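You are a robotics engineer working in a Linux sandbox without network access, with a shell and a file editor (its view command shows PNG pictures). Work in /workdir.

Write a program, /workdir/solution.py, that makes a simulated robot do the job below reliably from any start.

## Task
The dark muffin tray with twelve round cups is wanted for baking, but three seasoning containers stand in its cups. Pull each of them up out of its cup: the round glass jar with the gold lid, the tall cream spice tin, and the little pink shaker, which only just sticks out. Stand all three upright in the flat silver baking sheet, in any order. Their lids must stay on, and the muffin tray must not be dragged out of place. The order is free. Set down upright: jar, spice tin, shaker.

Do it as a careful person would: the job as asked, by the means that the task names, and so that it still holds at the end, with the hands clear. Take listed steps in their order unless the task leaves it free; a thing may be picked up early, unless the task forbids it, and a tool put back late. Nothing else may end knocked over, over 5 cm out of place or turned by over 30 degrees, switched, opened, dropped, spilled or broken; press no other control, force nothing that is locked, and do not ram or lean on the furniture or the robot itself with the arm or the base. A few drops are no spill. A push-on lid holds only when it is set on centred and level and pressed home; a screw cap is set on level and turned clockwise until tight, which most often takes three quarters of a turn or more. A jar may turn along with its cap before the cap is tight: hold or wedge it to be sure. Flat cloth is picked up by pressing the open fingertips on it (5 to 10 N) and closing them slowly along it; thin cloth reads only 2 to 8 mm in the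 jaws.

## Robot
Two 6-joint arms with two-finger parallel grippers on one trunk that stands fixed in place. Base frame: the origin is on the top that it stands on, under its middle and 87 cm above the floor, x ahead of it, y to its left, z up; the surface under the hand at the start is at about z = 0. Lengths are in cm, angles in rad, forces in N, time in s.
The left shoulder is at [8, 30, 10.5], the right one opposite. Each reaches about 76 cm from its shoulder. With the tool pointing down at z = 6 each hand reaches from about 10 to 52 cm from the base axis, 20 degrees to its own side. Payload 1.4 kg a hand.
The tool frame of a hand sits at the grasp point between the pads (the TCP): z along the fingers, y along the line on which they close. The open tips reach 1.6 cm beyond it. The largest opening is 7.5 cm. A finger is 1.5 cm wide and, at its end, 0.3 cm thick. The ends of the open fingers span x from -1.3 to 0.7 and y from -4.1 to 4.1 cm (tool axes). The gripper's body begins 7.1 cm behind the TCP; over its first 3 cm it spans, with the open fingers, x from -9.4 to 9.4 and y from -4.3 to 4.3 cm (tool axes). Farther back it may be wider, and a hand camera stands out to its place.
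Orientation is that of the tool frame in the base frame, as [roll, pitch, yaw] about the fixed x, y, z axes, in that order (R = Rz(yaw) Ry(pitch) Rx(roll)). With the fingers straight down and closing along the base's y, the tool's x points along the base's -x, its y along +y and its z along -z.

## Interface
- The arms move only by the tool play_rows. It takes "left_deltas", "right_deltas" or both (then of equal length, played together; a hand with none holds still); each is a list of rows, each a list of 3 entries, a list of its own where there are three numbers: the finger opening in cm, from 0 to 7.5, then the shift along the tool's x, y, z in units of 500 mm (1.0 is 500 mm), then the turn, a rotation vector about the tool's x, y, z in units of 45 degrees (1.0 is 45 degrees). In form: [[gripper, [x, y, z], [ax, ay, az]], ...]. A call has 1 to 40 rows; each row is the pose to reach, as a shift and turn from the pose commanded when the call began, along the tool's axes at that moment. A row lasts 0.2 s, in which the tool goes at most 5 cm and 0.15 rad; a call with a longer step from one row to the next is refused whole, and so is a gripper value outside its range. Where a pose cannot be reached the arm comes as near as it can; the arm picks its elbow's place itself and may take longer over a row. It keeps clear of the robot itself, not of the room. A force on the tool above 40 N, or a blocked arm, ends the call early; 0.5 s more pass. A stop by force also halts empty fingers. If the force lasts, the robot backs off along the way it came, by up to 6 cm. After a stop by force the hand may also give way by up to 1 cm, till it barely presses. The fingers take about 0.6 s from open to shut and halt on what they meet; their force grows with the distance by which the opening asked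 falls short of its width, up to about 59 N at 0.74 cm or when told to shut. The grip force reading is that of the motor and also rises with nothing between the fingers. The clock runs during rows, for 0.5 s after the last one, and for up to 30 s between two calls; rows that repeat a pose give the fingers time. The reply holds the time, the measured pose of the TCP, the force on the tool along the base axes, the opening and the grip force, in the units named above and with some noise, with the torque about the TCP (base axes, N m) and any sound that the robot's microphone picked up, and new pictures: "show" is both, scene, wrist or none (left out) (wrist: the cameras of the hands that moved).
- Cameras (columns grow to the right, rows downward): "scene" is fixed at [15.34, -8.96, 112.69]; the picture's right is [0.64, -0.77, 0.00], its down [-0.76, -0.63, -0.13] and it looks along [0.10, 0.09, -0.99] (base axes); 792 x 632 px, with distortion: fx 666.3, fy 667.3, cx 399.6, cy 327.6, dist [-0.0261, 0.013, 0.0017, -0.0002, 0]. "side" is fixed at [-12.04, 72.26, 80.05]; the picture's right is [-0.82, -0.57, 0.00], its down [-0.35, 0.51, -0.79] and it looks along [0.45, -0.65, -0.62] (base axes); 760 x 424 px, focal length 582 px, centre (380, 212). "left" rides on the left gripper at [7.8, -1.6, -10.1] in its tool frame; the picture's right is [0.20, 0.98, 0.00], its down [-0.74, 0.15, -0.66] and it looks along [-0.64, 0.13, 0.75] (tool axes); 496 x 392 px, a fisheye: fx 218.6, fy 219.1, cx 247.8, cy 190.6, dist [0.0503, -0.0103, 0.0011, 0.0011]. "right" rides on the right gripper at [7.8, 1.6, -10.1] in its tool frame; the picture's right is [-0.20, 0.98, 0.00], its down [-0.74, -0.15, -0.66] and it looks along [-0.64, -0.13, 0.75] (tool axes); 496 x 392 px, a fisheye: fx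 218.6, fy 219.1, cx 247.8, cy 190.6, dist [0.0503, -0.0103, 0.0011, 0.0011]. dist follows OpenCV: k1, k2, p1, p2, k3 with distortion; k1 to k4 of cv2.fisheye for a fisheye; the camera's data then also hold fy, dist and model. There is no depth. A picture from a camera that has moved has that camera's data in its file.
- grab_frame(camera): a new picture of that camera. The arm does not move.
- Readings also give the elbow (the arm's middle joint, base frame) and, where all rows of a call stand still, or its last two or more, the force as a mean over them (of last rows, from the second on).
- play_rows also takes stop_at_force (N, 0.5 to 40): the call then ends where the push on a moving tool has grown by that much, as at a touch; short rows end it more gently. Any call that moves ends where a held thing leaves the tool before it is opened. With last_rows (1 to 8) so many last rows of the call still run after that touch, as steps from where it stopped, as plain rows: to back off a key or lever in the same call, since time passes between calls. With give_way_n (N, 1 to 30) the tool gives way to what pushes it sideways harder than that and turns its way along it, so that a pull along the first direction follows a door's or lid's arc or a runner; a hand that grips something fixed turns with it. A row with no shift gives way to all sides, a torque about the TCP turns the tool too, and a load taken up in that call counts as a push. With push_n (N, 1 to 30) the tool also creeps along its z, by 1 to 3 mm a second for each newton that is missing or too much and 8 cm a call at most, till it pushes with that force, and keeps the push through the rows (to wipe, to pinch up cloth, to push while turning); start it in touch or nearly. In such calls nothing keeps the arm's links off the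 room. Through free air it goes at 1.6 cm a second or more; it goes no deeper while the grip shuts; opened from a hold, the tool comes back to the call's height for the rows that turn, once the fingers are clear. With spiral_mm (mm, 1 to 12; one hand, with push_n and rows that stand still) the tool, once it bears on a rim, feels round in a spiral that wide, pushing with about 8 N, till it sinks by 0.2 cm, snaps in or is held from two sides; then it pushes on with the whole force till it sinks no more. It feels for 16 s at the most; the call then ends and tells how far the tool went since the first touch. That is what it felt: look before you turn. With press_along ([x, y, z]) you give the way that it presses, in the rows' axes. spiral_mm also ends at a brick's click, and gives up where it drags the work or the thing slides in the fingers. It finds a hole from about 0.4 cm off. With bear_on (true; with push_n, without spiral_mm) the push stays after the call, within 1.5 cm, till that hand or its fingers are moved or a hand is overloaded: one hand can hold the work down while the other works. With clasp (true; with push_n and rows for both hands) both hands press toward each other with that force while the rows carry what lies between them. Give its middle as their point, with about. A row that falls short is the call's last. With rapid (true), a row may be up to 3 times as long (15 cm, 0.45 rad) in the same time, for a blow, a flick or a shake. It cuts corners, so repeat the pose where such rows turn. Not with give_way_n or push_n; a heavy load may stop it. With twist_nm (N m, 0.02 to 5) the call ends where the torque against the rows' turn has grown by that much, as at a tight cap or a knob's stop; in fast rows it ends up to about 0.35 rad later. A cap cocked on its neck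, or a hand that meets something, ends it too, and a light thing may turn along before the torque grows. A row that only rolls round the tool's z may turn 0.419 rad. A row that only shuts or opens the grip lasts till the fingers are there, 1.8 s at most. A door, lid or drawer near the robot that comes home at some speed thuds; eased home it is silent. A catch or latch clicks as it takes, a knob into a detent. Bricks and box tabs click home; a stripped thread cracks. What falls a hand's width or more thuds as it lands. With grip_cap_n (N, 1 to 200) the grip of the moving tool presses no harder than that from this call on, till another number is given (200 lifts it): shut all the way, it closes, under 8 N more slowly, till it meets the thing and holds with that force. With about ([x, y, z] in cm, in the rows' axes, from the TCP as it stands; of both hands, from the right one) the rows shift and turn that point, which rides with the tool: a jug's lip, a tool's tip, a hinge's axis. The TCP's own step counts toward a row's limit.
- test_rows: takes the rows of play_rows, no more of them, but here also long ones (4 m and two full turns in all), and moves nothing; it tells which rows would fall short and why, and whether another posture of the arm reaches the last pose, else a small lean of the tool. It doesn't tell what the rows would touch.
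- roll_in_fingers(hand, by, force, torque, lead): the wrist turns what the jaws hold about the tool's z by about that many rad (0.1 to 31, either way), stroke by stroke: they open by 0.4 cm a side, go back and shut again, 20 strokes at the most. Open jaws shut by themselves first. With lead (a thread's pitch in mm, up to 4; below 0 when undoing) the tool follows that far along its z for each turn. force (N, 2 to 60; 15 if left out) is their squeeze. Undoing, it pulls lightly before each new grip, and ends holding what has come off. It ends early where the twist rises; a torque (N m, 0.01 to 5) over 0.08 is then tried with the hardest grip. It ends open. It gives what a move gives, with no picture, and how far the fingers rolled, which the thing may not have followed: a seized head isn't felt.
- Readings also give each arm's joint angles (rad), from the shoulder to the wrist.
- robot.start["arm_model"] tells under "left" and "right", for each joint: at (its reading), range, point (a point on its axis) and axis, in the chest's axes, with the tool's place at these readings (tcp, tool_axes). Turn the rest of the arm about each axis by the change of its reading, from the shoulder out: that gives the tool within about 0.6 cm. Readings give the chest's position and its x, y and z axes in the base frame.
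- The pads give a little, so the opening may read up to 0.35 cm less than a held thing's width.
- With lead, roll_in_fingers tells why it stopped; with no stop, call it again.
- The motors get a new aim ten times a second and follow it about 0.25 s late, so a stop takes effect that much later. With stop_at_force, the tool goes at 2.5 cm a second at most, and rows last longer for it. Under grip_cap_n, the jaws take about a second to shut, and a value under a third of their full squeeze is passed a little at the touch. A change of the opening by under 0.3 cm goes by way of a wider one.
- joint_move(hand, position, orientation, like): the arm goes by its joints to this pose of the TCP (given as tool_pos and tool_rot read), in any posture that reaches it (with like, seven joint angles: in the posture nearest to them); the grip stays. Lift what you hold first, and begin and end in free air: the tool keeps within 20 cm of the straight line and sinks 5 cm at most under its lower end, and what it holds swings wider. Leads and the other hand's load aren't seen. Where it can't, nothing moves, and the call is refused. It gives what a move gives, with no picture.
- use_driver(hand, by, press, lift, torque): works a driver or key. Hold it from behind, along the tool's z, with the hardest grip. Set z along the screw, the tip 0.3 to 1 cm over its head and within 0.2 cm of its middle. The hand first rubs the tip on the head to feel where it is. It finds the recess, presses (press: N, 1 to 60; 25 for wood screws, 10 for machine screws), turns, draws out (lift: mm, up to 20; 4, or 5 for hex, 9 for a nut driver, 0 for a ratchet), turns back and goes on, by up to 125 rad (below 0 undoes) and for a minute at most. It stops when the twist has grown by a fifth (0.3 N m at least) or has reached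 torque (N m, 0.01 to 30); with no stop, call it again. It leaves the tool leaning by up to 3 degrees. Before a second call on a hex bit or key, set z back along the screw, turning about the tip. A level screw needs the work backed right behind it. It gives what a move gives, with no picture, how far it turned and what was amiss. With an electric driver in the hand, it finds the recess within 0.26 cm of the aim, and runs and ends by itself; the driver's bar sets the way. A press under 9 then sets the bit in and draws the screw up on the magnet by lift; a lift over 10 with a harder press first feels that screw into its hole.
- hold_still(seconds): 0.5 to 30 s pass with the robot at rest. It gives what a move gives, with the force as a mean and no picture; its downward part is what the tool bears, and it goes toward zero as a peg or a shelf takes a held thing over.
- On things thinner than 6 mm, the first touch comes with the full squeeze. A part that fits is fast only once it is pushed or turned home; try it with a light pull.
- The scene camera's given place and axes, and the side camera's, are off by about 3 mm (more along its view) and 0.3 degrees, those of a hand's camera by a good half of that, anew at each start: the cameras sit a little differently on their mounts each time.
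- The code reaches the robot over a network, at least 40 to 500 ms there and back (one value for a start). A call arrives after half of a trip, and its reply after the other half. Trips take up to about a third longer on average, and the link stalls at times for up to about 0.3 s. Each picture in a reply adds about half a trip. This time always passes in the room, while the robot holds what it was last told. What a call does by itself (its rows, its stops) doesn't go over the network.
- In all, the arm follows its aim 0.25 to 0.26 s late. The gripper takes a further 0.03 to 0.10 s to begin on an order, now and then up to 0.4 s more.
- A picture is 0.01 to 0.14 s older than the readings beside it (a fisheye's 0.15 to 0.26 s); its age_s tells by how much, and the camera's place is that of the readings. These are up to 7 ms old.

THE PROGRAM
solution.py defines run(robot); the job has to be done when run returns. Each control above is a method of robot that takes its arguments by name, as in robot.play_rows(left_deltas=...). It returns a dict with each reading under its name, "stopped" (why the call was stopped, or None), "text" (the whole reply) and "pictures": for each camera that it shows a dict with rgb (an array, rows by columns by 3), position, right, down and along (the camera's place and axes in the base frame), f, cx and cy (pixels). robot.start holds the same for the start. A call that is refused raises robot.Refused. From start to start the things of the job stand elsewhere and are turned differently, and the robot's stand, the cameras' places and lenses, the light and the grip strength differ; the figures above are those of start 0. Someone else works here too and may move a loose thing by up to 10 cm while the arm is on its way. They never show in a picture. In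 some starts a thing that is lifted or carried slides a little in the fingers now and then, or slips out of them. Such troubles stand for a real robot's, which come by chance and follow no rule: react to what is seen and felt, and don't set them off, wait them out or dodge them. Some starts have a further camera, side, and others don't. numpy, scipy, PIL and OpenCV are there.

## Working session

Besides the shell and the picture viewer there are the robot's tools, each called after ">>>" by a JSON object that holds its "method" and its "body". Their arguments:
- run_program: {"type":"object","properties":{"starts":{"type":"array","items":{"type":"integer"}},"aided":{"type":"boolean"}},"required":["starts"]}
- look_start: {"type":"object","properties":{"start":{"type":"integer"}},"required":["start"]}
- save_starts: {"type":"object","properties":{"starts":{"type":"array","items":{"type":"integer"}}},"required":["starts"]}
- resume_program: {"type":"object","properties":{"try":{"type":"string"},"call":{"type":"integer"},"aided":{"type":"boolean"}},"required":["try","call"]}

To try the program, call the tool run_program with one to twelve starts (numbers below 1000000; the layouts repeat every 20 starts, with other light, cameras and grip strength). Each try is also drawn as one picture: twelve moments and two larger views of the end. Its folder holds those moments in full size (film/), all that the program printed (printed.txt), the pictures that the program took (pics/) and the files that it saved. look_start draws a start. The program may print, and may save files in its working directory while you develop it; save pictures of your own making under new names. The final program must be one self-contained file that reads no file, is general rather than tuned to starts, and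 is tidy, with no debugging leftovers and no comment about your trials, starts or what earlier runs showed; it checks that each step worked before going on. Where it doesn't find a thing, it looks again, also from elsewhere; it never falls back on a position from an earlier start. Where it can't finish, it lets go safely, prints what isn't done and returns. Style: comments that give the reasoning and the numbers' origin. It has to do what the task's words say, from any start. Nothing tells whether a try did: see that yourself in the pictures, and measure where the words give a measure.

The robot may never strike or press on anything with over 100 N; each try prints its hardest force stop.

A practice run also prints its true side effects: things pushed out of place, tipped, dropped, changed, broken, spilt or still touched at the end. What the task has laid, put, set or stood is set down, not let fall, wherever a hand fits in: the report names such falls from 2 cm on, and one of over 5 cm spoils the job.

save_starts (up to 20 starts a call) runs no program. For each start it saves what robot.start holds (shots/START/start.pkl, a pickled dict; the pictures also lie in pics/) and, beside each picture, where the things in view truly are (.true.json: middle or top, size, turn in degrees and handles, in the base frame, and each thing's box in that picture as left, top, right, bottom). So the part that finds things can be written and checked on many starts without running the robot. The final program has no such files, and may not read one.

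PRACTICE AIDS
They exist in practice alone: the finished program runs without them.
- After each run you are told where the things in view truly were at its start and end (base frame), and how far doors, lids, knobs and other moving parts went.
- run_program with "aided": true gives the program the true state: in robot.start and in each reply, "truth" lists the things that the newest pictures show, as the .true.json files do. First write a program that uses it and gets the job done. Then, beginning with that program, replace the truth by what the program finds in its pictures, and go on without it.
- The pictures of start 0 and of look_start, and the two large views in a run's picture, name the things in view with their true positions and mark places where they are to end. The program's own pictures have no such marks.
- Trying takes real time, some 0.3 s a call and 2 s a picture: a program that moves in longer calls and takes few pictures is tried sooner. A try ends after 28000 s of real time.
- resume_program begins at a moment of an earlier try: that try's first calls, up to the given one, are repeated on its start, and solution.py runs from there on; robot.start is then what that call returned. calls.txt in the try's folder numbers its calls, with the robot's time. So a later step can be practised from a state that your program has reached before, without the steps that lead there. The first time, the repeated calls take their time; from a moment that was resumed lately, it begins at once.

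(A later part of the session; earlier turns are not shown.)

```bash
cd /workdir; ls; cat src/p1_base.py
```

```text
cam.py
err.pkl
kin.py
lib.py
pics
runs
shots
solution.py
src
start0
summ.py
t_col.py
t_err.py
t_err2.py
t_err3.py
t_plan.py
t_sc.py
t_slide.py
t_w.py
tw.py
v
"""Move the jar, the spice tin and the shaker from the muffin tray to the baking sheet.

Lengths are in cm, angles in rad, forces in N; places are in the base frame.
"""
import itertools
from dataclasses import dataclass, field, replace
from functools import cached_property

import cv2
import numpy as np
from scipy.ndimage import gaussian_filter1d, median_filter
from scipy.spatial.transform import Rotation, Slerp

UP = np.array([0.0, 0.0, 1.0])
DEG = np.pi / 180

# ------------------------------------------------------------------ the things

# Measured sizes of the muffin tray (four by three conical cups) and of the baking sheet.
TRAY_HALF, TRAY_CORNER, TRAY_TOP = (17.5, 13.25), 2.5, 3.3
CUPS = np.array([(u, v) for u in (-12, -4, 4, 12) for v in (-8.25, 0, 8.25)])
CUP_RIM, CUP_BOTTOM = 3.5, 0.4
CUP_THROAT, CUP_SEAT = 2.8, 3.0      # what is wider than this radius comes to rest at this height
SHEET_HALF, SHEET_CORNER, SHEET_TOP = (19.5, 13.5), 2.3, 1.8
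SHEET_FLOOR_HALF, SHEET_FLOOR = (17.75, 11.75), 0.4


@dataclass(frozen=True)
class Kind:
    name: str
    half: tuple        # half length and half width of the body
    height: float      # with the lid
    lid: float         # height of the lid
    brim: float        # how far the lid juts out
    is_round: bool
    hold: float        # height of the grasp point over its foot
    play: float        # how much wider than the body the jaws open on the way in
    lean: float        # best lean of the fingers from straight down


JAR = Kind("jar", (3.1, 3.1), 10.2, 1.2, 0.0, True, 5.3, 1.3, 45 * DEG)
TIN = Kind("spice tin", (2.5, 1.75), 9.6, 0.5, 0.1, False, 5.0, 3.0, 45 * DEG)
SHAKER = Kind("shaker", (1.7, 1.4), 4.7, 0.5, 0.0, False, 3.4, 1.1, 30 * DEG)
KINDS = (JAR, TIN, SHAKER)


def about_z(angle):
    """Rotation matrices about the vertical."""
    return Rotation.from_rotvec(np.multiply.outer(np.ravel(angle), UP)).as_matrix().reshape(np.shape(angle) + (3, 3))


def turned(rotvec):
    return Rotation.from_rotvec(rotvec).as_matrix()


def turn_between(start, end):
    """Rotation vector, in base axes, that takes the axes `start` to `end`."""
    return Rotation.from_matrix(end @ start.T).as_rotvec()


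def wrap(angle):
    return (angle + np.pi) % (2 * np.pi) - np.pi


@dataclass
class Pose:
    """A place and axes (columns). Both may have leading dimensions, for many poses at once."""
    at: np.ndarray
    axes: np.ndarray

    def __getitem__(self, index):
        return Pose(self.at[index], self.axes[index])

    def __matmul__(self, other):
        return Pose(self.at + (self.axes @ other.at[..., None])[..., 0], self.axes @ other.axes)

    def inverse(self):
        back = np.swapaxes(self.axes, -1, -2)
        return Pose(-(back @ self.at[..., None])[..., 0], back)

    def place(self, points):
        """Points given in this frame, in the base frame."""
        return points @ np.swapaxes(self.axes, -1, -2) + self.at[..., None, :]

    def local(self, points):
        """Points of the base frame, in this (single) frame."""
        return (points - self.at) @ self.axes

    def shifted(self, by):
        return Pose(self.at + by, self.axes)

    def backed(self, by):
        """Moved back along its own z."""
        return Pose(self.at - by * self.axes[..., 2], self.axes)

    @property
    def yaw(self):
        return np.arctan2(self.axes[..., 1, 0], self.axes[..., 0, 0])


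def standing(x, y, z, yaw):
    x, y, z, yaw = np.broadcast_arrays(x, y, z, yaw)
    return Pose(np.stack([x, y, z], -1).astype(float), about_z(yaw))


def leaning(at, heading, lean):
    """Tool poses whose jaws close level and whose fingers lean from straight down toward `heading`."""
    heading, lean, _ = np.broadcast_arrays(heading, lean, np.asarray(at)[..., 0])
    ch, sh, cl, sl = np.cos(heading), np.sin(heading), np.cos(lean), np.sin(lean)
    columns = ([-cl * ch, -cl * sh, -sl], [-sh, ch, 0 * ch], [sl * ch, sl * sh, -cl])
    axes = np.stack([np.stack(c, -1) for c in columns], -1)
    return Pose(np.broadcast_to(at, heading.shape + (3,)).astype(float), axes)


@dataclass
class World:
    """Where things are. A thing's frame lies in the middle of its foot, with x along its length."""
    tray: Pose
    sheet: Pose
    things: dict = field(default_factory=dict)

    def without(self, kind):
        return replace(self, things={k: p for k, p in self.things.items() if k is not kind})

    def with_thing(self, kind, pose):
        return replace(self, things={**self.things, kind: pose})


def outside(points, half):
    """Distance of points from a rectangle round the origin, negative inside."""
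    dx, dy = np.abs(points[..., 0]) - half[0], np.abs(points[..., 1]) - half[1]
    return joined(dx, dy)


def joined(a, b):
    """Signed distance from a body, given the signed distances along two crossing directions."""
    return np.hypot(np.maximum(a, 0), np.maximum(b, 0)) + np.minimum(np.maximum(a, b), 0)


def from_thing(kind, pose, points):
    q = pose.local(points)
    side = np.hypot(q[..., 0], q[..., 1]) - kind.half[0] if kind.is_round else outside(q, kind.half)
    return joined(side, np.abs(q[..., 2] - kind.height / 2) - kind.height / 2)


def skin(kind):
    """Points round a thing, from its foot to its top."""
    angle = np.arange(8) * np.pi / 4
    ring = np.stack([np.cos(angle), np.sin(angle)], -1)
    ring = (ring if kind.is_round else np.round(ring)) * kind.half
    return np.array([(x, y, z) for z in np.linspace(0, kind.height, 5) for x, y in ring])


def from_ground(world, points):
    """Distance from the counter, the sheet's rim and the tray, the latter taken as a solid block."""
    z = points[..., 2]
    tray = joined(outside(world.tray.local(points), TRAY_HALF), z - TRAY_TOP)
    rim_half = (SHEET_HALF[0] - SHEET_FLOOR_HALF[0]) / 2
    rim = joined(np.abs(outside(world.sheet.local(points), SHEET_HALF) + rim_half) - rim_half, z - SHEET_TOP)
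    return np.minimum(np.minimum(tray, rim), z - SHEET_FLOOR)


def from_things(world, points):
    gap = np.full(points.shape[:-1], np.inf)
    for kind, pose in world.things.items():
        gap = np.minimum(gap, from_thing(kind, pose, points))
    return gap


# ------------------------------------------------------------------ the arms

FULL_OPENING = 7.5
MAST_RADIUS, SHOULDER_RADIUS = 5.5, 6.0      # the trunk at the origin and the arms' own mounts


class Linkage:
    """One arm: a base turn, three parallel pitch joints, a wrist yaw and a roll whose axes cross."""

    def __init__(self, side, start):
        model, chest = start["arm_model"][side], np.array(start["chest position"])
        point, axis = np.array(model["point"]) + chest, np.array(model["axis"])
        self.side, self.sign = side, 1 if side == "left" else -1
        self.base = point[0, :2]
        self.shoulder = np.linalg.norm(point[1, :2] - self.base), point[1, 2]
        forearm = point[4] - point[3]
        cross = point[6] + axis[6] * ((point[5] - point[6]) @ axis[6])
        self.links = [np.linalg.norm(v) for v in (point[3] - point[1], forearm, cross - point[4])]
        self.cross = np.array(model["tool_axes"]) @ (cross - model["tcp"] - chest)
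        # The forearm is cranked: it does not point the way that the joint readings add up to.
        self.crank = model["at"][1] + model["at"][3] - np.arctan2(np.linalg.norm(forearm[:2]), forearm[2])
        self.limits = np.array(model["range"])[[1, 3, 4, 5, 6]]

    def bearing(self, at):
        return np.arctan2(at[..., 1] - self.base[1], at[..., 0] - self.base[0])

    def distance(self, at):
        return np.linalg.norm(at[..., :2] - self.base, axis=-1)

    def solve(self, tool):
        """For tool poses: the reserve to the limits of reach (cm), the wrist's yaw and the joints' places."""
        upper, fore, short = self.links
        cross = tool.at + tool.axes @ self.cross
        bearing = self.bearing(cross)
        out = about_z(bearing)[..., 0]
        across = np.cross(UP, out)
        x, z = tool.axes[..., 0], tool.axes[..., 2]
        yaw = np.arcsin(np.clip((z * across).sum(-1), -1, 1))
        pitch = np.arctan2((z * out).sum(-1), z[..., 2]) % (2 * np.pi)

        def pointing(angle):
            return out * np.sin(angle)[..., None] + UP * np.cos(angle)[..., None]

        shoulder = np.append(self.base, self.shoulder[1]) + out * self.shoulder[0]
        wrist = cross - short * pointing(pitch)
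        span = np.linalg.norm(wrist - shoulder, axis=-1)
        bend = np.arccos(np.clip((span ** 2 - upper ** 2 - fore ** 2) / (2 * upper * fore), -1, 1))
        raised = (np.arctan2(((wrist - shoulder) * out).sum(-1), (wrist - shoulder)[..., 2])
                  - np.arctan2(fore * np.sin(bend), upper + fore * np.cos(bend)))
        unrolled = np.cross(across, pointing(pitch))
        roll = np.arctan2((x * np.cross(z, unrolled)).sum(-1), (x * unrolled).sum(-1))
        joints = np.stack([raised, bend + self.crank, pitch - raised - bend - self.crank, yaw + np.pi / 2, roll], -1)
        to_limit = np.minimum(joints - self.limits[:, 0], self.limits[:, 1] - joints).min(-1)
        # An angle counts by the arc that it moves the tool through, on a lever of about 15 cm.
        reserve = np.minimum(upper + fore - span, 15 * np.minimum(to_limit, 110 * DEG - np.abs(bearing)))
        return reserve, yaw, np.stack([shoulder, shoulder + upper * pointing(raised), wrist, cross], -2)

    def hand_balls(self):
        """Balls (x, y, z, radius in tool axes) that cover the gripper's body, its motor and its camera."""
        body = [(x, y, -8.6, 1.7) for x in (0, -4, -8) for y in (-3.3, 0, 3.3)]
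        motor = [(-4.4, 0, z, 3.4) for z in (-12, -16)]
        camera = [(7.8, -1.6 * self.sign, -10.1, 2.0), (5, -1.1 * self.sign, -11.5, 1.2), (2, -0.5 * self.sign, -13, 1.2)]
        return np.array(body + motor + camera)

    @staticmethod
    def finger_balls(opening):
        """The same for the fingers: thin at the tips, ribbed and broad toward the body."""
        one = np.array([(-0.3, 0.1, 0.9, 0.8), (-0.4, 0.4, -1.2, 1.0), (-0.5, 1.0, -3.6, 1.3), (-0.5, 1.6, -6.2, 1.6),
                        (-3.5, 0.3, -3.5, 1.0), (-6.5, 0.3, -6.2, 1.0)]) + (0, opening / 2, 0, 0)
        return np.concatenate([one, one * (1, -1, 1, 1)])

    @staticmethod
    def arm_balls(joints):
        """Centres and radii of balls along the upper arm, the forearm and the wrist."""
        share = np.array([0.25, 0.5, 0.75, 1.0])[:, None]
        centres = [joints[..., k, None, :] * (1 - share) + joints[..., k + 1, None, :] * share for k in range(3)]
        return np.concatenate(centres, -2), np.array([4, 4, 4.5, 6, 5, 4, 4, 5, 4.5, 4.5, 4.5, 4.5])
```

```bash
cd /workdir; cat src/p2_vision.py
```

```text
# ------------------------------------------------------------------ pictures and outlines

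def sample(image, pixels):
    """The image's values at these pixels, interpolated; zero outside it."""
    flat = np.float32(np.clip(pixels, -10, 5000)).reshape(-1, 2)
    padded = np.concatenate([flat, np.zeros((-len(flat) % 1024, 2), np.float32)]).reshape(-1, 1024, 2)
    values = cv2.remap(image, padded, None, cv2.INTER_LINEAR).reshape((-1,) + image.shape[2:])
    return values[:len(flat)].reshape(pixels.shape[:-1] + image.shape[2:])


def edge_field(rgb):
    """Each pixel's edge as contrast times (cos, sin) of twice its direction, in units of the picture's grain.

    The doubled angle makes light-to-dark and dark-to-light the same, and lets clutter average to zero.
    """
    smooth = cv2.GaussianBlur(np.float32(rgb), (0, 0), 0.9)
    level = cv2.GaussianBlur(smooth.mean(2), (0, 0), 6)[..., None] + 25
    gx, gy = cv2.Scharr(smooth, -1, 1, 0) / level, cv2.Scharr(smooth, -1, 0, 1) / level
    tensor = np.dstack([(gx * gx - gy * gy).sum(2), 2 * (gx * gy).sum(2)])
    contrast = np.sqrt(np.linalg.norm(tensor, axis=2))
    grain = max(np.median(contrast[rgb.max(2) > 12]), 0.15)
    return tensor / (contrast[..., None] + 1e-6) / np.float32(grain)


def saturated(edges):
    """So that a faint edge counts nearly as much as a glaring one, and grain hardly at all."""
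    contrast = np.linalg.norm(edges, axis=-1, keepdims=True)
    return edges * contrast / (contrast ** 2 + 9)


class Picture:
    """One camera's picture with its lens and place. `covered` marks the pixels that show the robot."""

    def __init__(self, data):
        self.rgb = np.asarray(data["rgb"])
        axes = np.stack([data["right"], data["down"], data["along"]], -1)
        self.pose = Pose(np.array(data["position"], float), Rotation.from_matrix(axes).as_matrix())
        self.focal = np.array([data["f"], data.get("fy", data["f"])])
        self.centre = np.array([data["cx"], data["cy"]])
        self.dist, self.fisheye = data.get("dist"), data.get("model") == "fisheye"
        self.edges = edge_field(self.rgb)
        self.covered = np.ones(self.rgb.shape[:2], np.uint8)
        self.covered[4:-4, 4:-4] = 0
        if self.fisheye:
            # The picture ends in a black circle, which is no edge of anything.
            rows, columns = np.indices(self.covered.shape)
            self.covered[np.hypot(columns - self.centre[0], rows - self.centre[1]) > 1.12 * self.focal[0]] = 1
        self.blurred = {}

    @cached_property
    def tint(self):
        """Lightness, redness and yellowness as log ratios to the white counter, which undoes a colour cast."""
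        logs = np.log(cv2.GaussianBlur(np.float32(self.rgb), (0, 0), 1.2) + 4)
        light = logs.mean(2)
        low, high = np.percentile(light, (80, 93))       # the counter is the largest bright thing in view
        red, green, blue = np.moveaxis(logs - np.median(logs[(light >= low) & (light <= high)], 0), -1, 0)
        return np.dstack([(red + green + blue) / 3, red - green, (red + green) / 2 - blue])

    def project(self, points):
        x, y, z = np.moveaxis(self.pose.local(points), -1, 0)
        if self.fisheye:
            off_axis = np.hypot(x, y) + 1e-9
            angle = np.arctan2(off_axis, z)
            scale = angle * np.polyval([*self.dist[::-1], 1], np.minimum(angle, 1.3) ** 2) / off_axis
            u, v = x * scale, y * scale
        else:
            u, v = x / np.maximum(z, 1), y / np.maximum(z, 1)
            if self.dist is not None:
                k1, k2, p1, p2, k3 = self.dist
                r2 = np.minimum(u * u + v * v, 1.5)
                radial = 1 + r2 * (k1 + r2 * (k2 + r2 * k3))
                u, v = (u * radial + 2 * p1 * u * v + p2 * (r2 + 2 * u * u),
                        v * radial + 2 * p2 * u * v + p1 * (r2 + 2 * v * v))
        return np.stack([u, v], -1) * self.focal + self.centre

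    def cover(self, corners, margin):
        """Mark the convex body with these corners as robot, with a margin in pixels."""
        hull = cv2.convexHull(np.int32(np.clip(self.project(corners), -3000, 3000)))
        cv2.fillConvexPoly(self.covered, hull, 1)
        cv2.polylines(self.covered, [np.concatenate([hull, hull[:1]])], True, 1, 2 * margin)
        self.blurred = {}

    def shows(self, points):
        return sample(1 - self.covered, self.project(points)) > 0

    def evidence(self, blur):
        """The saturated edges, smeared so that an outline that is a few pixels off still feels them."""
        if blur not in self.blurred:
            field_ = saturated(self.edges) * (1 - self.covered)[..., None]
            self.blurred[blur] = cv2.GaussianBlur(field_, (0, 0), blur) * np.float32(np.hypot(1, blur / 1.5))
        return self.blurred[blur]


def edges_along(corners, step, closed=False):
    """Short pieces (pairs of points) spaced along a polyline."""
    corners = np.array(corners, float)
    if closed:
        corners = np.concatenate([corners, corners[:1]])
    run = np.concatenate([[0], np.cumsum(np.linalg.norm(np.diff(corners, axis=0), axis=1))])
    count = max(int(run[-1] / step), 2)
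    at = (np.arange(count)[:, None] + 0.5) * run[-1] / count + (0, 0.02)
    return np.stack([np.interp(at, run, corners[:, k]) for k in range(3)], -1)


def rounded(half, corner, z, step, middle=(0, 0)):
    """Pieces along a level rectangle with round corners; a circle where the corners meet."""
    angle = (np.arange(48) + 0.5) * np.pi / 24
    ring = np.stack([np.cos(angle), np.sin(angle)], -1)
    ring = ring * corner + np.sign(ring) * (np.array(half) - corner) + middle
    return edges_along(np.column_stack([ring, np.full(48, z)]), step, closed=True)


TRAY_OUTLINE = np.concatenate([rounded(TRAY_HALF, TRAY_CORNER, TRAY_TOP, 0.8)]
                              + [rounded((CUP_RIM, CUP_RIM), CUP_RIM, TRAY_TOP, 0.8, cup) for cup in CUPS])
SHEET_OUTLINE = np.concatenate([rounded(SHEET_HALF, SHEET_CORNER, SHEET_TOP - 0.2, 0.7),
                                rounded(SHEET_FLOOR_HALF, 1.0, SHEET_FLOOR, 0.7)])


@dataclass
class Shape:
    """How a container looks. Each piece of edge and each dab of colour has the normals of its faces."""
    pieces: np.ndarray
    normals: np.ndarray      # two for each piece; zero where it always shows
    dabs: np.ndarray
    dab_normals: np.ndarray
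    on_lid: np.ndarray


def box_edges(half, bottom, top, step):
    low, high = np.array([-half[0], -half[1], bottom]), np.array([half[0], half[1], top])
    for i, j in itertools.combinations(range(3), 2):
        for side_i, side_j in itertools.product((-1, 1), repeat=2):
            ends = np.array([low, high])
            ends[:, i], ends[:, j] = (high if side_i > 0 else low)[i], (high if side_j > 0 else low)[j]
            pieces = edges_along(ends, step)
            yield pieces, np.broadcast_to([side_i * np.eye(3)[i], side_j * np.eye(3)[j]], pieces.shape)


def jar_edges(kind, step):
    """The jar's edges for a camera that lies along its x."""
    radius, seam = kind.half[0], kind.height - kind.lid
    wall = 0.25           # the glass is this thick, and its foot is rounded by as much
    for r, z, facing in ((radius, kind.height, 1), (radius, seam, 0), (radius - wall, 0.05, -1)):
        pieces = rounded((r, r), r, z, step)
        outward = pieces[:, 0] * (1, 1, 0) / r
        yield pieces, np.stack([outward, outward * (not facing) + UP * facing], 1)
    # A line of sight grazes it 75 degrees round from a hand's camera and 90 from afar.
    for r, bottom, top in ((radius, 0.6, seam - 1.1), (radius - wall, 0.6, seam - 1.1), (radius, seam, kind.height)):
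        for angle in (-82 * DEG, 82 * DEG):
            pieces = edges_along([(r * np.cos(angle), r * np.sin(angle), z) for z in (bottom, top)],
                                 step if r == radius else 2 * step)
            yield pieces, np.zeros(pieces.shape)


def shape_of(kind, step=0.3):
    seam = kind.height - kind.lid
    if kind.is_round:
        parts = list(jar_edges(kind, step))
    else:
        # The lid's underside and the body's top are hidden in the seam.
        body = [(p, n) for p, n in box_edges(kind.half, 0, seam, step) if n[0, 1, 2] <= 0]
        lid = [(p, n if n[0, 1, 2] >= 0 else n[:, [0, 0]])
               for p, n in box_edges(np.add(kind.half, kind.brim), seam, kind.height, step)]
        parts = body + lid
    spread = [np.array((u, v)) for u in (-0.55, 0, 0.55) for v in (-0.55, 0, 0.55)]
    dabs = [((*(s * kind.half), kind.height), UP) for s in spread]
    for normal in ((1, 0, 0), (-1, 0, 0), (0, 1, 0), (0, -1, 0)):
        dabs += [((*(np.add(normal[:2], np.array(normal[1::-1]) * u / 2) * kind.half), seam * (0.55 + v / 2)), normal)
                 for u, v in spread]
    return Shape(*(np.concatenate(column) for column in zip(*parts)),
                 *(np.array(column, float) for column in zip(*dabs)), np.arange(len(dabs)) < len(spread))


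SHAPES = {kind: shape_of(kind) for kind in KINDS}


def facing(kind, pose, eye):
    """The pose itself, but the round jar turned about its axis toward the camera."""
    if not kind.is_round:
        return pose
    sight = ((eye - pose.at)[..., None, :] @ pose.axes)[..., 0, :]
    return Pose(pose.at, pose.axes @ about_z(np.arctan2(sight[..., 1], sight[..., 0])))


def turned_to(points, normals, pose, eye):
    """Cosines between faces' normals and the way to the camera, for a shape in one or many poses."""
    sight = (eye - pose.at)[..., None, :] @ pose.axes - points
    return (sight * normals).sum(-1) / np.linalg.norm(sight, axis=-1)


def edges_shown(pieces, normals, pose, eye):
    """An edge shows where one of the two faces that meet in it looks toward the camera."""
    return np.maximum(*(turned_to(pieces[:, 0], normals[:, k], pose, eye) for k in (0, 1))) >= 0


def thing_outline(kind, pose, eye):
    """The edges that a thing shows to a camera at `eye`, in the base frame."""
    shape, pose = SHAPES[kind], facing(kind, pose, eye)
    return placed(pose, shape.pieces[edges_shown(shape.pieces, shape.normals, pose, eye)])


def placed(pose, pieces):
    return pieces @ pose.axes.T + pose.at


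def unhidden(picture, points, world):
    """Which of these points neither a container nor the tray hides from the camera."""
    sight = picture.pose.at - points
    reach = np.linalg.norm(sight, axis=-1, keepdims=True)
    steps = np.minimum(np.arange(0.5, 30, 0.7)[:, None, None], reach)
    free = from_things(world, points + steps * sight / reach).min(0) > 0.15
    # A line of sight that begins under the tray's top has to leave by a cup's mouth, or beside the tray.
    sunk = points[:, 2] < TRAY_TOP - 0.05
    exit_ = world.tray.local(points + sight * ((TRAY_TOP - points[:, 2]) / np.maximum(sight[:, 2], 1e-3))[:, None])
    start = world.tray.local(points)
    cup = CUPS[np.linalg.norm(start[:, None, :2] - CUPS, axis=2).argmin(1)]
    by_mouth = np.linalg.norm(exit_[:, :2] - cup, axis=1) < CUP_RIM - 0.1
    beside = (outside(start, TRAY_HALF) > 0) & (outside(exit_, TRAY_HALF) > 0)
    return free & (~sunk | by_mouth | beside)


def in_view(picture, pieces, world):
    return pieces[picture.shows(pieces[:, 0]) & unhidden(picture, pieces[:, 0], world)]


# ------------------------------------------------------------------ fitting outlines

def nudge(change, frame):
    """The rigid motions that shift by change[:3] and turn by change[3:], in a frame's axes and about its place."""
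    return frame @ Pose(change[..., :3], turned(change[..., 3:])) @ frame.inverse()


def normals_of(pixels):
    """For pieces in a picture: the unit normal, and the cosine and sine of twice its angle."""
    along = pixels[..., 1, :] - pixels[..., 0, :]
    along = along / (np.linalg.norm(along, axis=-1, keepdims=True) + 1e-9)
    normal = np.stack([along[..., 1], -along[..., 0]], -1)
    return normal, np.stack([normal[..., 0] ** 2 - normal[..., 1] ** 2, 2 * normal[..., 0] * normal[..., 1]], -1)


def pixels_of(picture, pieces, poses):
    return picture.project(poses.place(pieces.reshape(-1, 3))).reshape(len(poses.at), -1, 2, 2)


def agreement(picture, pieces, poses, blur):
    """How well each piece of an outline lies on an edge, in each of many poses."""
    pixels = pixels_of(picture, pieces, poses)
    return (sample(picture.evidence(blur), pixels[:, :, 0]) * normals_of(pixels)[1]).sum(-1)


def nearest_edges(picture, pieces, motions, window):
    """For each piece: the offset along its normal to the best edge within the window, that edge's
    contrast, and how far along the normal the further motions take the piece, compared with the first."""
    pixels = pixels_of(picture, pieces, motions)
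    here, (normal, doubled) = pixels[0, :, 0], normals_of(pixels[0])
    offsets = np.arange(-window - 0.5, window + 0.6, 0.25)
    profile = (sample(picture.edges, here[:, None] + offsets[:, None] * normal[:, None]) * doubled[:, None]).sum(-1)
    profile = gaussian_filter1d(profile, 1.5, axis=1, mode="nearest")
    offset = offsets[profile.argmax(1)]
    usable = (np.abs(offset) <= window) & (sample(1 - picture.covered, here) > 0)
    return offset, profile.max(1) * usable, ((pixels[1:, :, 0] - here) * normal).sum(-1).T


@dataclass
class Match:
    motion: Pose              # takes the outline to where the pictures show it
    support: float            # share of the outline that then lies on an edge
    information: np.ndarray   # inverse covariance of the motion, from the pictures alone


def align(views, frame, spread, tries=1200):
    """Move outlines, given as (picture, pieces), rigidly onto the pictures' edges.

    `spread` is how far they are likely to be off: three shifts and three turns, in `frame`.
    A random search that narrows down finds the right edges, and least squares settles on them.
    """
    spread, random = np.array(spread, float), np.random.default_rng(0)
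    total = sum(len(pieces) for _, pieces in views)
    views = [(picture, pieces) for picture, pieces in views if len(pieces)]
    if total < 15:
        return Match(nudge(np.zeros(6), frame), 0.0, np.zeros((6, 6)))
    best = np.zeros((1, 6))
    for blur, width, count in ((4, 1.0, tries), (3, 0.35, tries // 2), (2, 0.16, tries // 3), (1.2, 0.08, tries // 3)):
        trial = np.concatenate([best, best[random.integers(len(best), size=count)] + width * random.normal(size=(count, 6))])
        motions = nudge(trial * spread, frame)
        score = np.concatenate([agreement(picture, pieces[::total // 200 + 1], motions, blur)
                                for picture, pieces in views], 1).mean(1)
        best = trial[np.argsort(0.004 * (trial ** 2).sum(1) - score)[:int(4 * blur)]]
    change, small = best[0], 1e-3
    for window in (3.0, 3.0, 2.0, 2.0, 1.5, 1.5):
        motions = nudge(change * spread + small * np.eye(7, 6, -1), frame)
        offset, contrast, moved = (np.concatenate(column) for column in
                                   zip(*(nearest_edges(picture, pieces, motions, window) for picture, pieces in views)))
        found = contrast > 2
        # Neighbouring pieces err alike, so each counts as a measurement good to 2 pixels only.
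        weight = found * contrast ** 2 / (contrast ** 2 + 16) / (1 + (2.5 * offset / window) ** 2) / 2 ** 2
        information = (moved.T * weight) @ moved / small ** 2
        change = change + np.linalg.solve(information * np.outer(spread, spread) + np.eye(6),
                                          spread * (moved.T @ (weight * offset)) / small - change)
    return Match(nudge(change * spread, frame), np.mean(found & (np.abs(offset) <= 1.25)), information)


def cover_own_hand(picture, tool, opening=None):
    """Mark the gripper's body in a hand camera's picture and, given their opening, the fingers."""
    picture.cover(tool.place(np.array(list(itertools.product((1.2, -9.4), (-5, 0, 5), (-7.1, -11, -25))))), 4)
    finger = np.array([(0.7, 0, 1.6), (-1.3, 0, 1.6), (0.7, 0.4, 1.6), (0.7, 0, -7.1), (-7.5, 0, -7.1),
                       (0.7, 3.1, -5.6), (0.7, 2.8, -7.1), (0.7, 1.2, -1.5)])
    for sign in (1, -1) if opening is not None else ():
        picture.cover(tool.place((finger + (0, opening / 2, 0)) * (1, sign, 1)), 5)


def cover_arm(picture, arm, tool):
    """Mark an arm and its hand in a fixed camera's picture."""
    links, radii = arm.arm_balls(arm.solve(tool)[2])
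    balls = np.concatenate([arm.hand_balls(), arm.finger_balls(FULL_OPENING)])
    for centre, radius in zip(np.concatenate([links, tool.place(balls[:, :3])]), np.concatenate([radii, balls[:, 3] + 1])):
        depth = picture.pose.local(centre)[2]
        if depth > 20:
            picture.cover(centre[None], int(picture.focal[0] * radius / depth))


# ------------------------------------------------------------------ finding the tray and the sheet

def flat_candidates(picture, outline, count=3):
    """The likeliest poses of a flat outline anywhere on the counter, by correlation in a view from above."""
    cell, corner = 0.5, np.array([-10.0, -90.0])
    x, y = np.meshgrid(np.arange(0, 100, cell / 2), np.arange(0, 180, cell / 2))
    plane = np.stack([x + corner[0], y + corner[1], np.full(x.shape, outline[:, 0, 2].mean())], -1)
    shown = cv2.erode(np.uint8(picture.shows(plane)), np.ones((5, 5), np.uint8))[..., None]
    if not shown.any():
        return []
    edges = saturated(edge_field(sample(picture.rgb, picture.project(plane)))) * shown
    edges = cv2.GaussianBlur(edges, (0, 0), 1.8)[::2, ::2]
    yaws, reach, scores = np.arange(0, 180, 2.5) * DEG, 50, []
    for yaw in yaws:
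        pieces = (outline @ about_z(yaw).T)[..., :2] / cell
        column, row = np.int32(np.round(pieces[:, 0]).T) + reach
        kernel = np.zeros((2 * reach + 1, 2 * reach + 1, 2), np.float32)
        np.add.at(kernel, (row, column), normals_of(pieces)[1])
        scores.append(sum(cv2.filter2D(edges[..., k], -1, kernel[..., k], borderType=cv2.BORDER_CONSTANT) for k in (0, 1)))
    scores, found = np.array(scores), []
    for _ in range(count):
        turn, row, column = np.unravel_index(scores.argmax(), scores.shape)
        found.append(standing(corner[0] + column * cell, corner[1] + row * cell, 0, yaws[turn]))
        scores[:, max(row - 5, 0):row + 6, max(column - 5, 0):column + 7] = -np.inf
    return found


def find_flat(pictures, outline, expected=None, world=None):
    """The pose of the tray or the sheet, or None. It is sought first where it is expected."""
    def fitted(picture, guess):
        pieces = placed(guess, outline)
        pieces = in_view(picture, pieces, world) if world else pieces[picture.shows(pieces[:, 0])]
        match = align([(picture, pieces)], guess, (0.4, 0.4, 0, 0, 0, 0.015), 300)
        share = len(pieces) / len(outline)
        # A straight edge or two would fit in many places: enough must be in view, and nearly all of that must fit.
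        return (match.support * share if match.support > 0.55 and share > 0.3 else 0), match.motion @ guess

    for picture in pictures:
        options = [fitted(picture, expected)] if expected else []
        if not options or options[0][0] < 0.55:
            options += [fitted(picture, guess) for guess in flat_candidates(picture, outline)]
        score, pose = max(options, key=lambda option: option[0], default=(0, None))
        if score > 0:
            # Both look the same when turned half round.
            return pose @ standing(0, 0, 0, np.pi) if expected and pose.axes[:, 0] @ expected.axes[:, 0] < 0 else pose
    return None


# ------------------------------------------------------------------ finding the containers

SURE = 0.95      # of edge support plus 0.4 times colour share: no need to search on


def looks_like(kind, tint, on_lid):
    """Whether tints (lightness, redness, yellowness) could be this container's; loose, for shade and sheen."""
    light, red, yellow = np.moveaxis(tint, -1, 0)
    if kind is JAR:
        return np.where(on_lid, (yellow > 0.4) & (red < 0.35), (red < 0.06) & (yellow < 0.4))
    if kind is TIN:
        return (yellow > 0.12) & (red < 0.3 * yellow + 0.04) & (light + yellow > -0.6)
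    return np.where(on_lid, (light > -0.6) & (yellow < 0.35), (red > 0.25) & (light > -1.4))


def likeness(picture, kind, poses, blur, stride=3):
    """For many poses of a thing: how well its edges and its colours fit the picture, each up to 1."""
    shape, eye = SHAPES[kind], picture.pose.at
    poses = facing(kind, poses, eye)
    pieces, normals = shape.pieces[::stride], shape.normals[::stride]
    shown = edges_shown(pieces, normals, poses, eye)
    edges = (agreement(picture, pieces, poses, blur) * shown).sum(1) / np.maximum(shown.sum(1), 1)
    dabs = poses.place(shape.dabs)
    weight = np.maximum(turned_to(shape.dabs, shape.dab_normals, poses, eye) - 0.25, 0) * picture.shows(dabs)
    right = looks_like(kind, sample(picture.tint, picture.project(dabs)), shape.on_lid)
    return edges, (right * weight).sum(1) / (weight.sum(1) + 1e-6)


def ground_height(world, points):
    """What a thing comes to rest on under these points."""
    in_tray, in_sheet = world.tray.local(points), world.sheet.local(points)
    column = np.clip(np.floor(in_tray[..., 0] / 8) * 8 + 4, -12, 12)
    row = np.clip(np.round(in_tray[..., 1] / 8.25), -1, 1) * 8.25
    off_cup = np.hypot(in_tray[..., 0] - column, in_tray[..., 1] - row)
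    return np.select([outside(in_sheet, SHEET_FLOOR_HALF) < 0, outside(in_sheet, SHEET_HALF) < 0,
                      outside(in_tray, TRAY_HALF) > 0, off_cup < CUP_THROAT, off_cup < CUP_RIM],
                     [SHEET_FLOOR, SHEET_TOP, 0, CUP_BOTTOM, CUP_SEAT], TRAY_TOP)


def at_rest(kind, middles, axes, world):
    """Poses with the thing's middle over these places and with these axes, lowered onto what is below."""
    poses = Pose(middles * (1, 1, 0) - axes[..., 2] * kind.height / 2, axes)
    points = poses.place(skin(kind))
    return poses.shifted(UP * (ground_height(world, points) - points[..., 2]).max(-1)[:, None])


def attitudes(kind, tilts):
    """Axes of a thing that leans by these angles, in every direction and on either of its sides."""
    axes = []
    for tilt in tilts:
        whole_turn = 360 if tilt else 1 if kind.is_round else 180
        for side in (0, 90) if tilt and not kind.is_round else (0,):
            axes += list(about_z(np.arange(0, whole_turn, 15) * DEG) @ turned((0, tilt * DEG, 0)) @ about_z(side * DEG))
    return np.array(axes)


def guesses_at(kind, places, tilts, world):
    axes = attitudes(kind, tilts)
    return at_rest(kind, np.repeat(places, len(axes), 0), np.tile(axes, (len(places), 1, 1)), world)


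def middle_of(kind, pose):
    return Pose(pose.at + pose.axes[..., 2] * kind.height / 2, pose.axes)


def tilt_of(pose):
    return np.arccos(np.clip(pose.axes[..., 2, 2], -1, 1))


def refine(pictures, kind, guess, world, spread, axes=np.eye(3), tries=400):
    """Fit a thing near a guess. Returns its pose, and the shares of its edges and of its colours that fit."""
    for share in (1.0, 0.6):        # twice, as other edges may have come into view
        views = [(p, in_view(p, thing_outline(kind, guess, p.pose.at), world.without(kind))) for p in pictures]
        match = align(views, Pose(middle_of(kind, guess).at, axes), np.multiply(spread, share), tries)
        guess, tries = match.motion @ guess, tries // 4
    colours = [likeness(picture, kind, guess[None], 1.2)[1][0] for picture, _ in views]
    return guess, match.support, np.average(colours, weights=[len(pieces) + 1e-6 for _, pieces in views])


def best_guesses(pictures, kind, guesses, count, blur=3, handicap=0.0):
    """The few best of many poses, leaving out near twins."""
    score = np.concatenate([
        np.mean([edges + 0.4 * colours for edges, colours in (likeness(p, kind, guesses[k:k + 2000], blur) for p in pictures)], 0)
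        for k in range(0, len(guesses.at), 2000)]) - handicap
    ends, best = np.concatenate([guesses.at, guesses.at + guesses.axes[..., 2] * kind.height], 1), []
    for _ in range(count):
        pick = score.argmax()
        if np.isfinite(score[pick]):
            best.append(guesses[pick])
        alike = kind.is_round | (np.abs(guesses.axes[..., 0] @ guesses.axes[pick][:, 0]) > 0.9)
        score[alike & (np.linalg.norm(ends - ends[pick], axis=1) < 2.0)] = -np.inf
    return best


def odd_places(picture, kind, world, count=150):
    """Places where a picture shows a patch that stands out from its surroundings in this thing's colours."""
    x, y = (grid.ravel() for grid in np.meshgrid(np.arange(5, 70, 0.8), np.arange(-70, 75, 0.8)))
    places = np.column_stack([x, y, 0 * x])
    surround = np.dstack([cv2.resize(median_filter(channel[::4, ::4], 21), channel.shape[::-1])
                          for channel in np.moveaxis(picture.tint, -1, 0)])
    odd = np.linalg.norm((picture.tint - surround) * (0.5, 3, 2), axis=2)
    odd = odd * (looks_like(kind, picture.tint, True) | looks_like(kind, picture.tint, False)) * (1 - picture.covered)
    odd = cv2.GaussianBlur(np.float32(np.minimum(odd, 0.5)), (0, 0), 4)
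    points = places + UP * (ground_height(world, places) + kind.half[0] * 1.5)[:, None]
    score = sample(odd, picture.project(points)) * unhidden(picture, points + UP * 3, world.without(kind))
    if kind in world.things:       # what falls stays near
        score = score / (1 + (np.linalg.norm(places - world.things[kind].at * (1, 1, 0), axis=1) / 20) ** 2)
    return places[np.argsort(-score)[:count]]


def find_thing(pictures, kind, world):
    """A container's pose, or None. It is sought where it was, then in the cups, then anywhere and anyhow."""
    def judged(guesses, spread):
        fits = [refine(pictures, kind, guess, world, spread) for guess in guesses]
        fits = [(support + 0.4 * colours, pose) for pose, support, colours in fits
                if support > 0.45 and colours > 0.3 and from_things(world.without(kind), middle_of(kind, pose).at) > 0]
        return max(fits, key=lambda fit: fit[0], default=(0, None))

    upright, any_way = (0.3, 0.3, 0.05, 0.02, 0.02, 0.12), (0.5, 0.5, 0.4, 0.12, 0.12, 0.12)
    best = judged([world.things[kind]], upright) if kind in world.things else (0, None)
    if best[0] < SURE:
        cups = guesses_at(kind, world.tray.place(np.column_stack([CUPS, np.zeros(len(CUPS))])), (0,), world)
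        best = max(best, judged(best_guesses(pictures, kind, cups, 3), upright), key=lambda fit: fit[0])
    if best[0] < SURE:
        places = odd_places(pictures[0], kind, world)
        for tilts, spread in (((0,), upright), ((90, 70, 45), any_way)):
            guesses = best_guesses(pictures, kind, guesses_at(kind, places, tilts, world), 8 if len(tilts) > 1 else 4)
            best = max(best, judged(guesses, spread), key=lambda fit: fit[0])
    return best[1]


def pose_in_hand(picture, kind, tool, expected, world):
    """Where a held thing is now. Flat jaws let it only slide along them and swing about their closing line."""
    down, ahead, swing = (grid.ravel() for grid in np.meshgrid(
        np.arange(-0.8, 5.1, 0.4), np.arange(-2, 2.1, 0.5), np.arange(-56, 57, 7) * DEG))
    closing = tool.axes[:, 1]
    forward = np.cross(closing, UP) / np.linalg.norm(np.cross(closing, UP))
    frame = Pose(tool.at, np.stack([forward, closing, np.cross(forward, closing)], -1))
    guesses = nudge(np.column_stack([ahead, 0 * down, -down, 0 * down, swing, 0 * down]), frame) @ expected
    # Unless the picture clearly says otherwise, it sits as it did.
    handicap = 0.01 * np.hypot(down, 2 * ahead) + 0.06 * np.abs(swing)
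    spread = (0.4, 0.08, 0.3, 0.02, 0.08, 0.02)
    fits = [refine([picture], kind, guess, world, spread, frame.axes)
            for guess in [expected] + best_guesses([picture], kind, guesses, 4, handicap=handicap)]
    scores = [likeness(picture, kind, pose[None], 1.2, 1)[0][0] + support / 2 for pose, support, _ in fits]
    scores[0] += 0.04
    return fits[int(np.argmax(scores))][:2]
```

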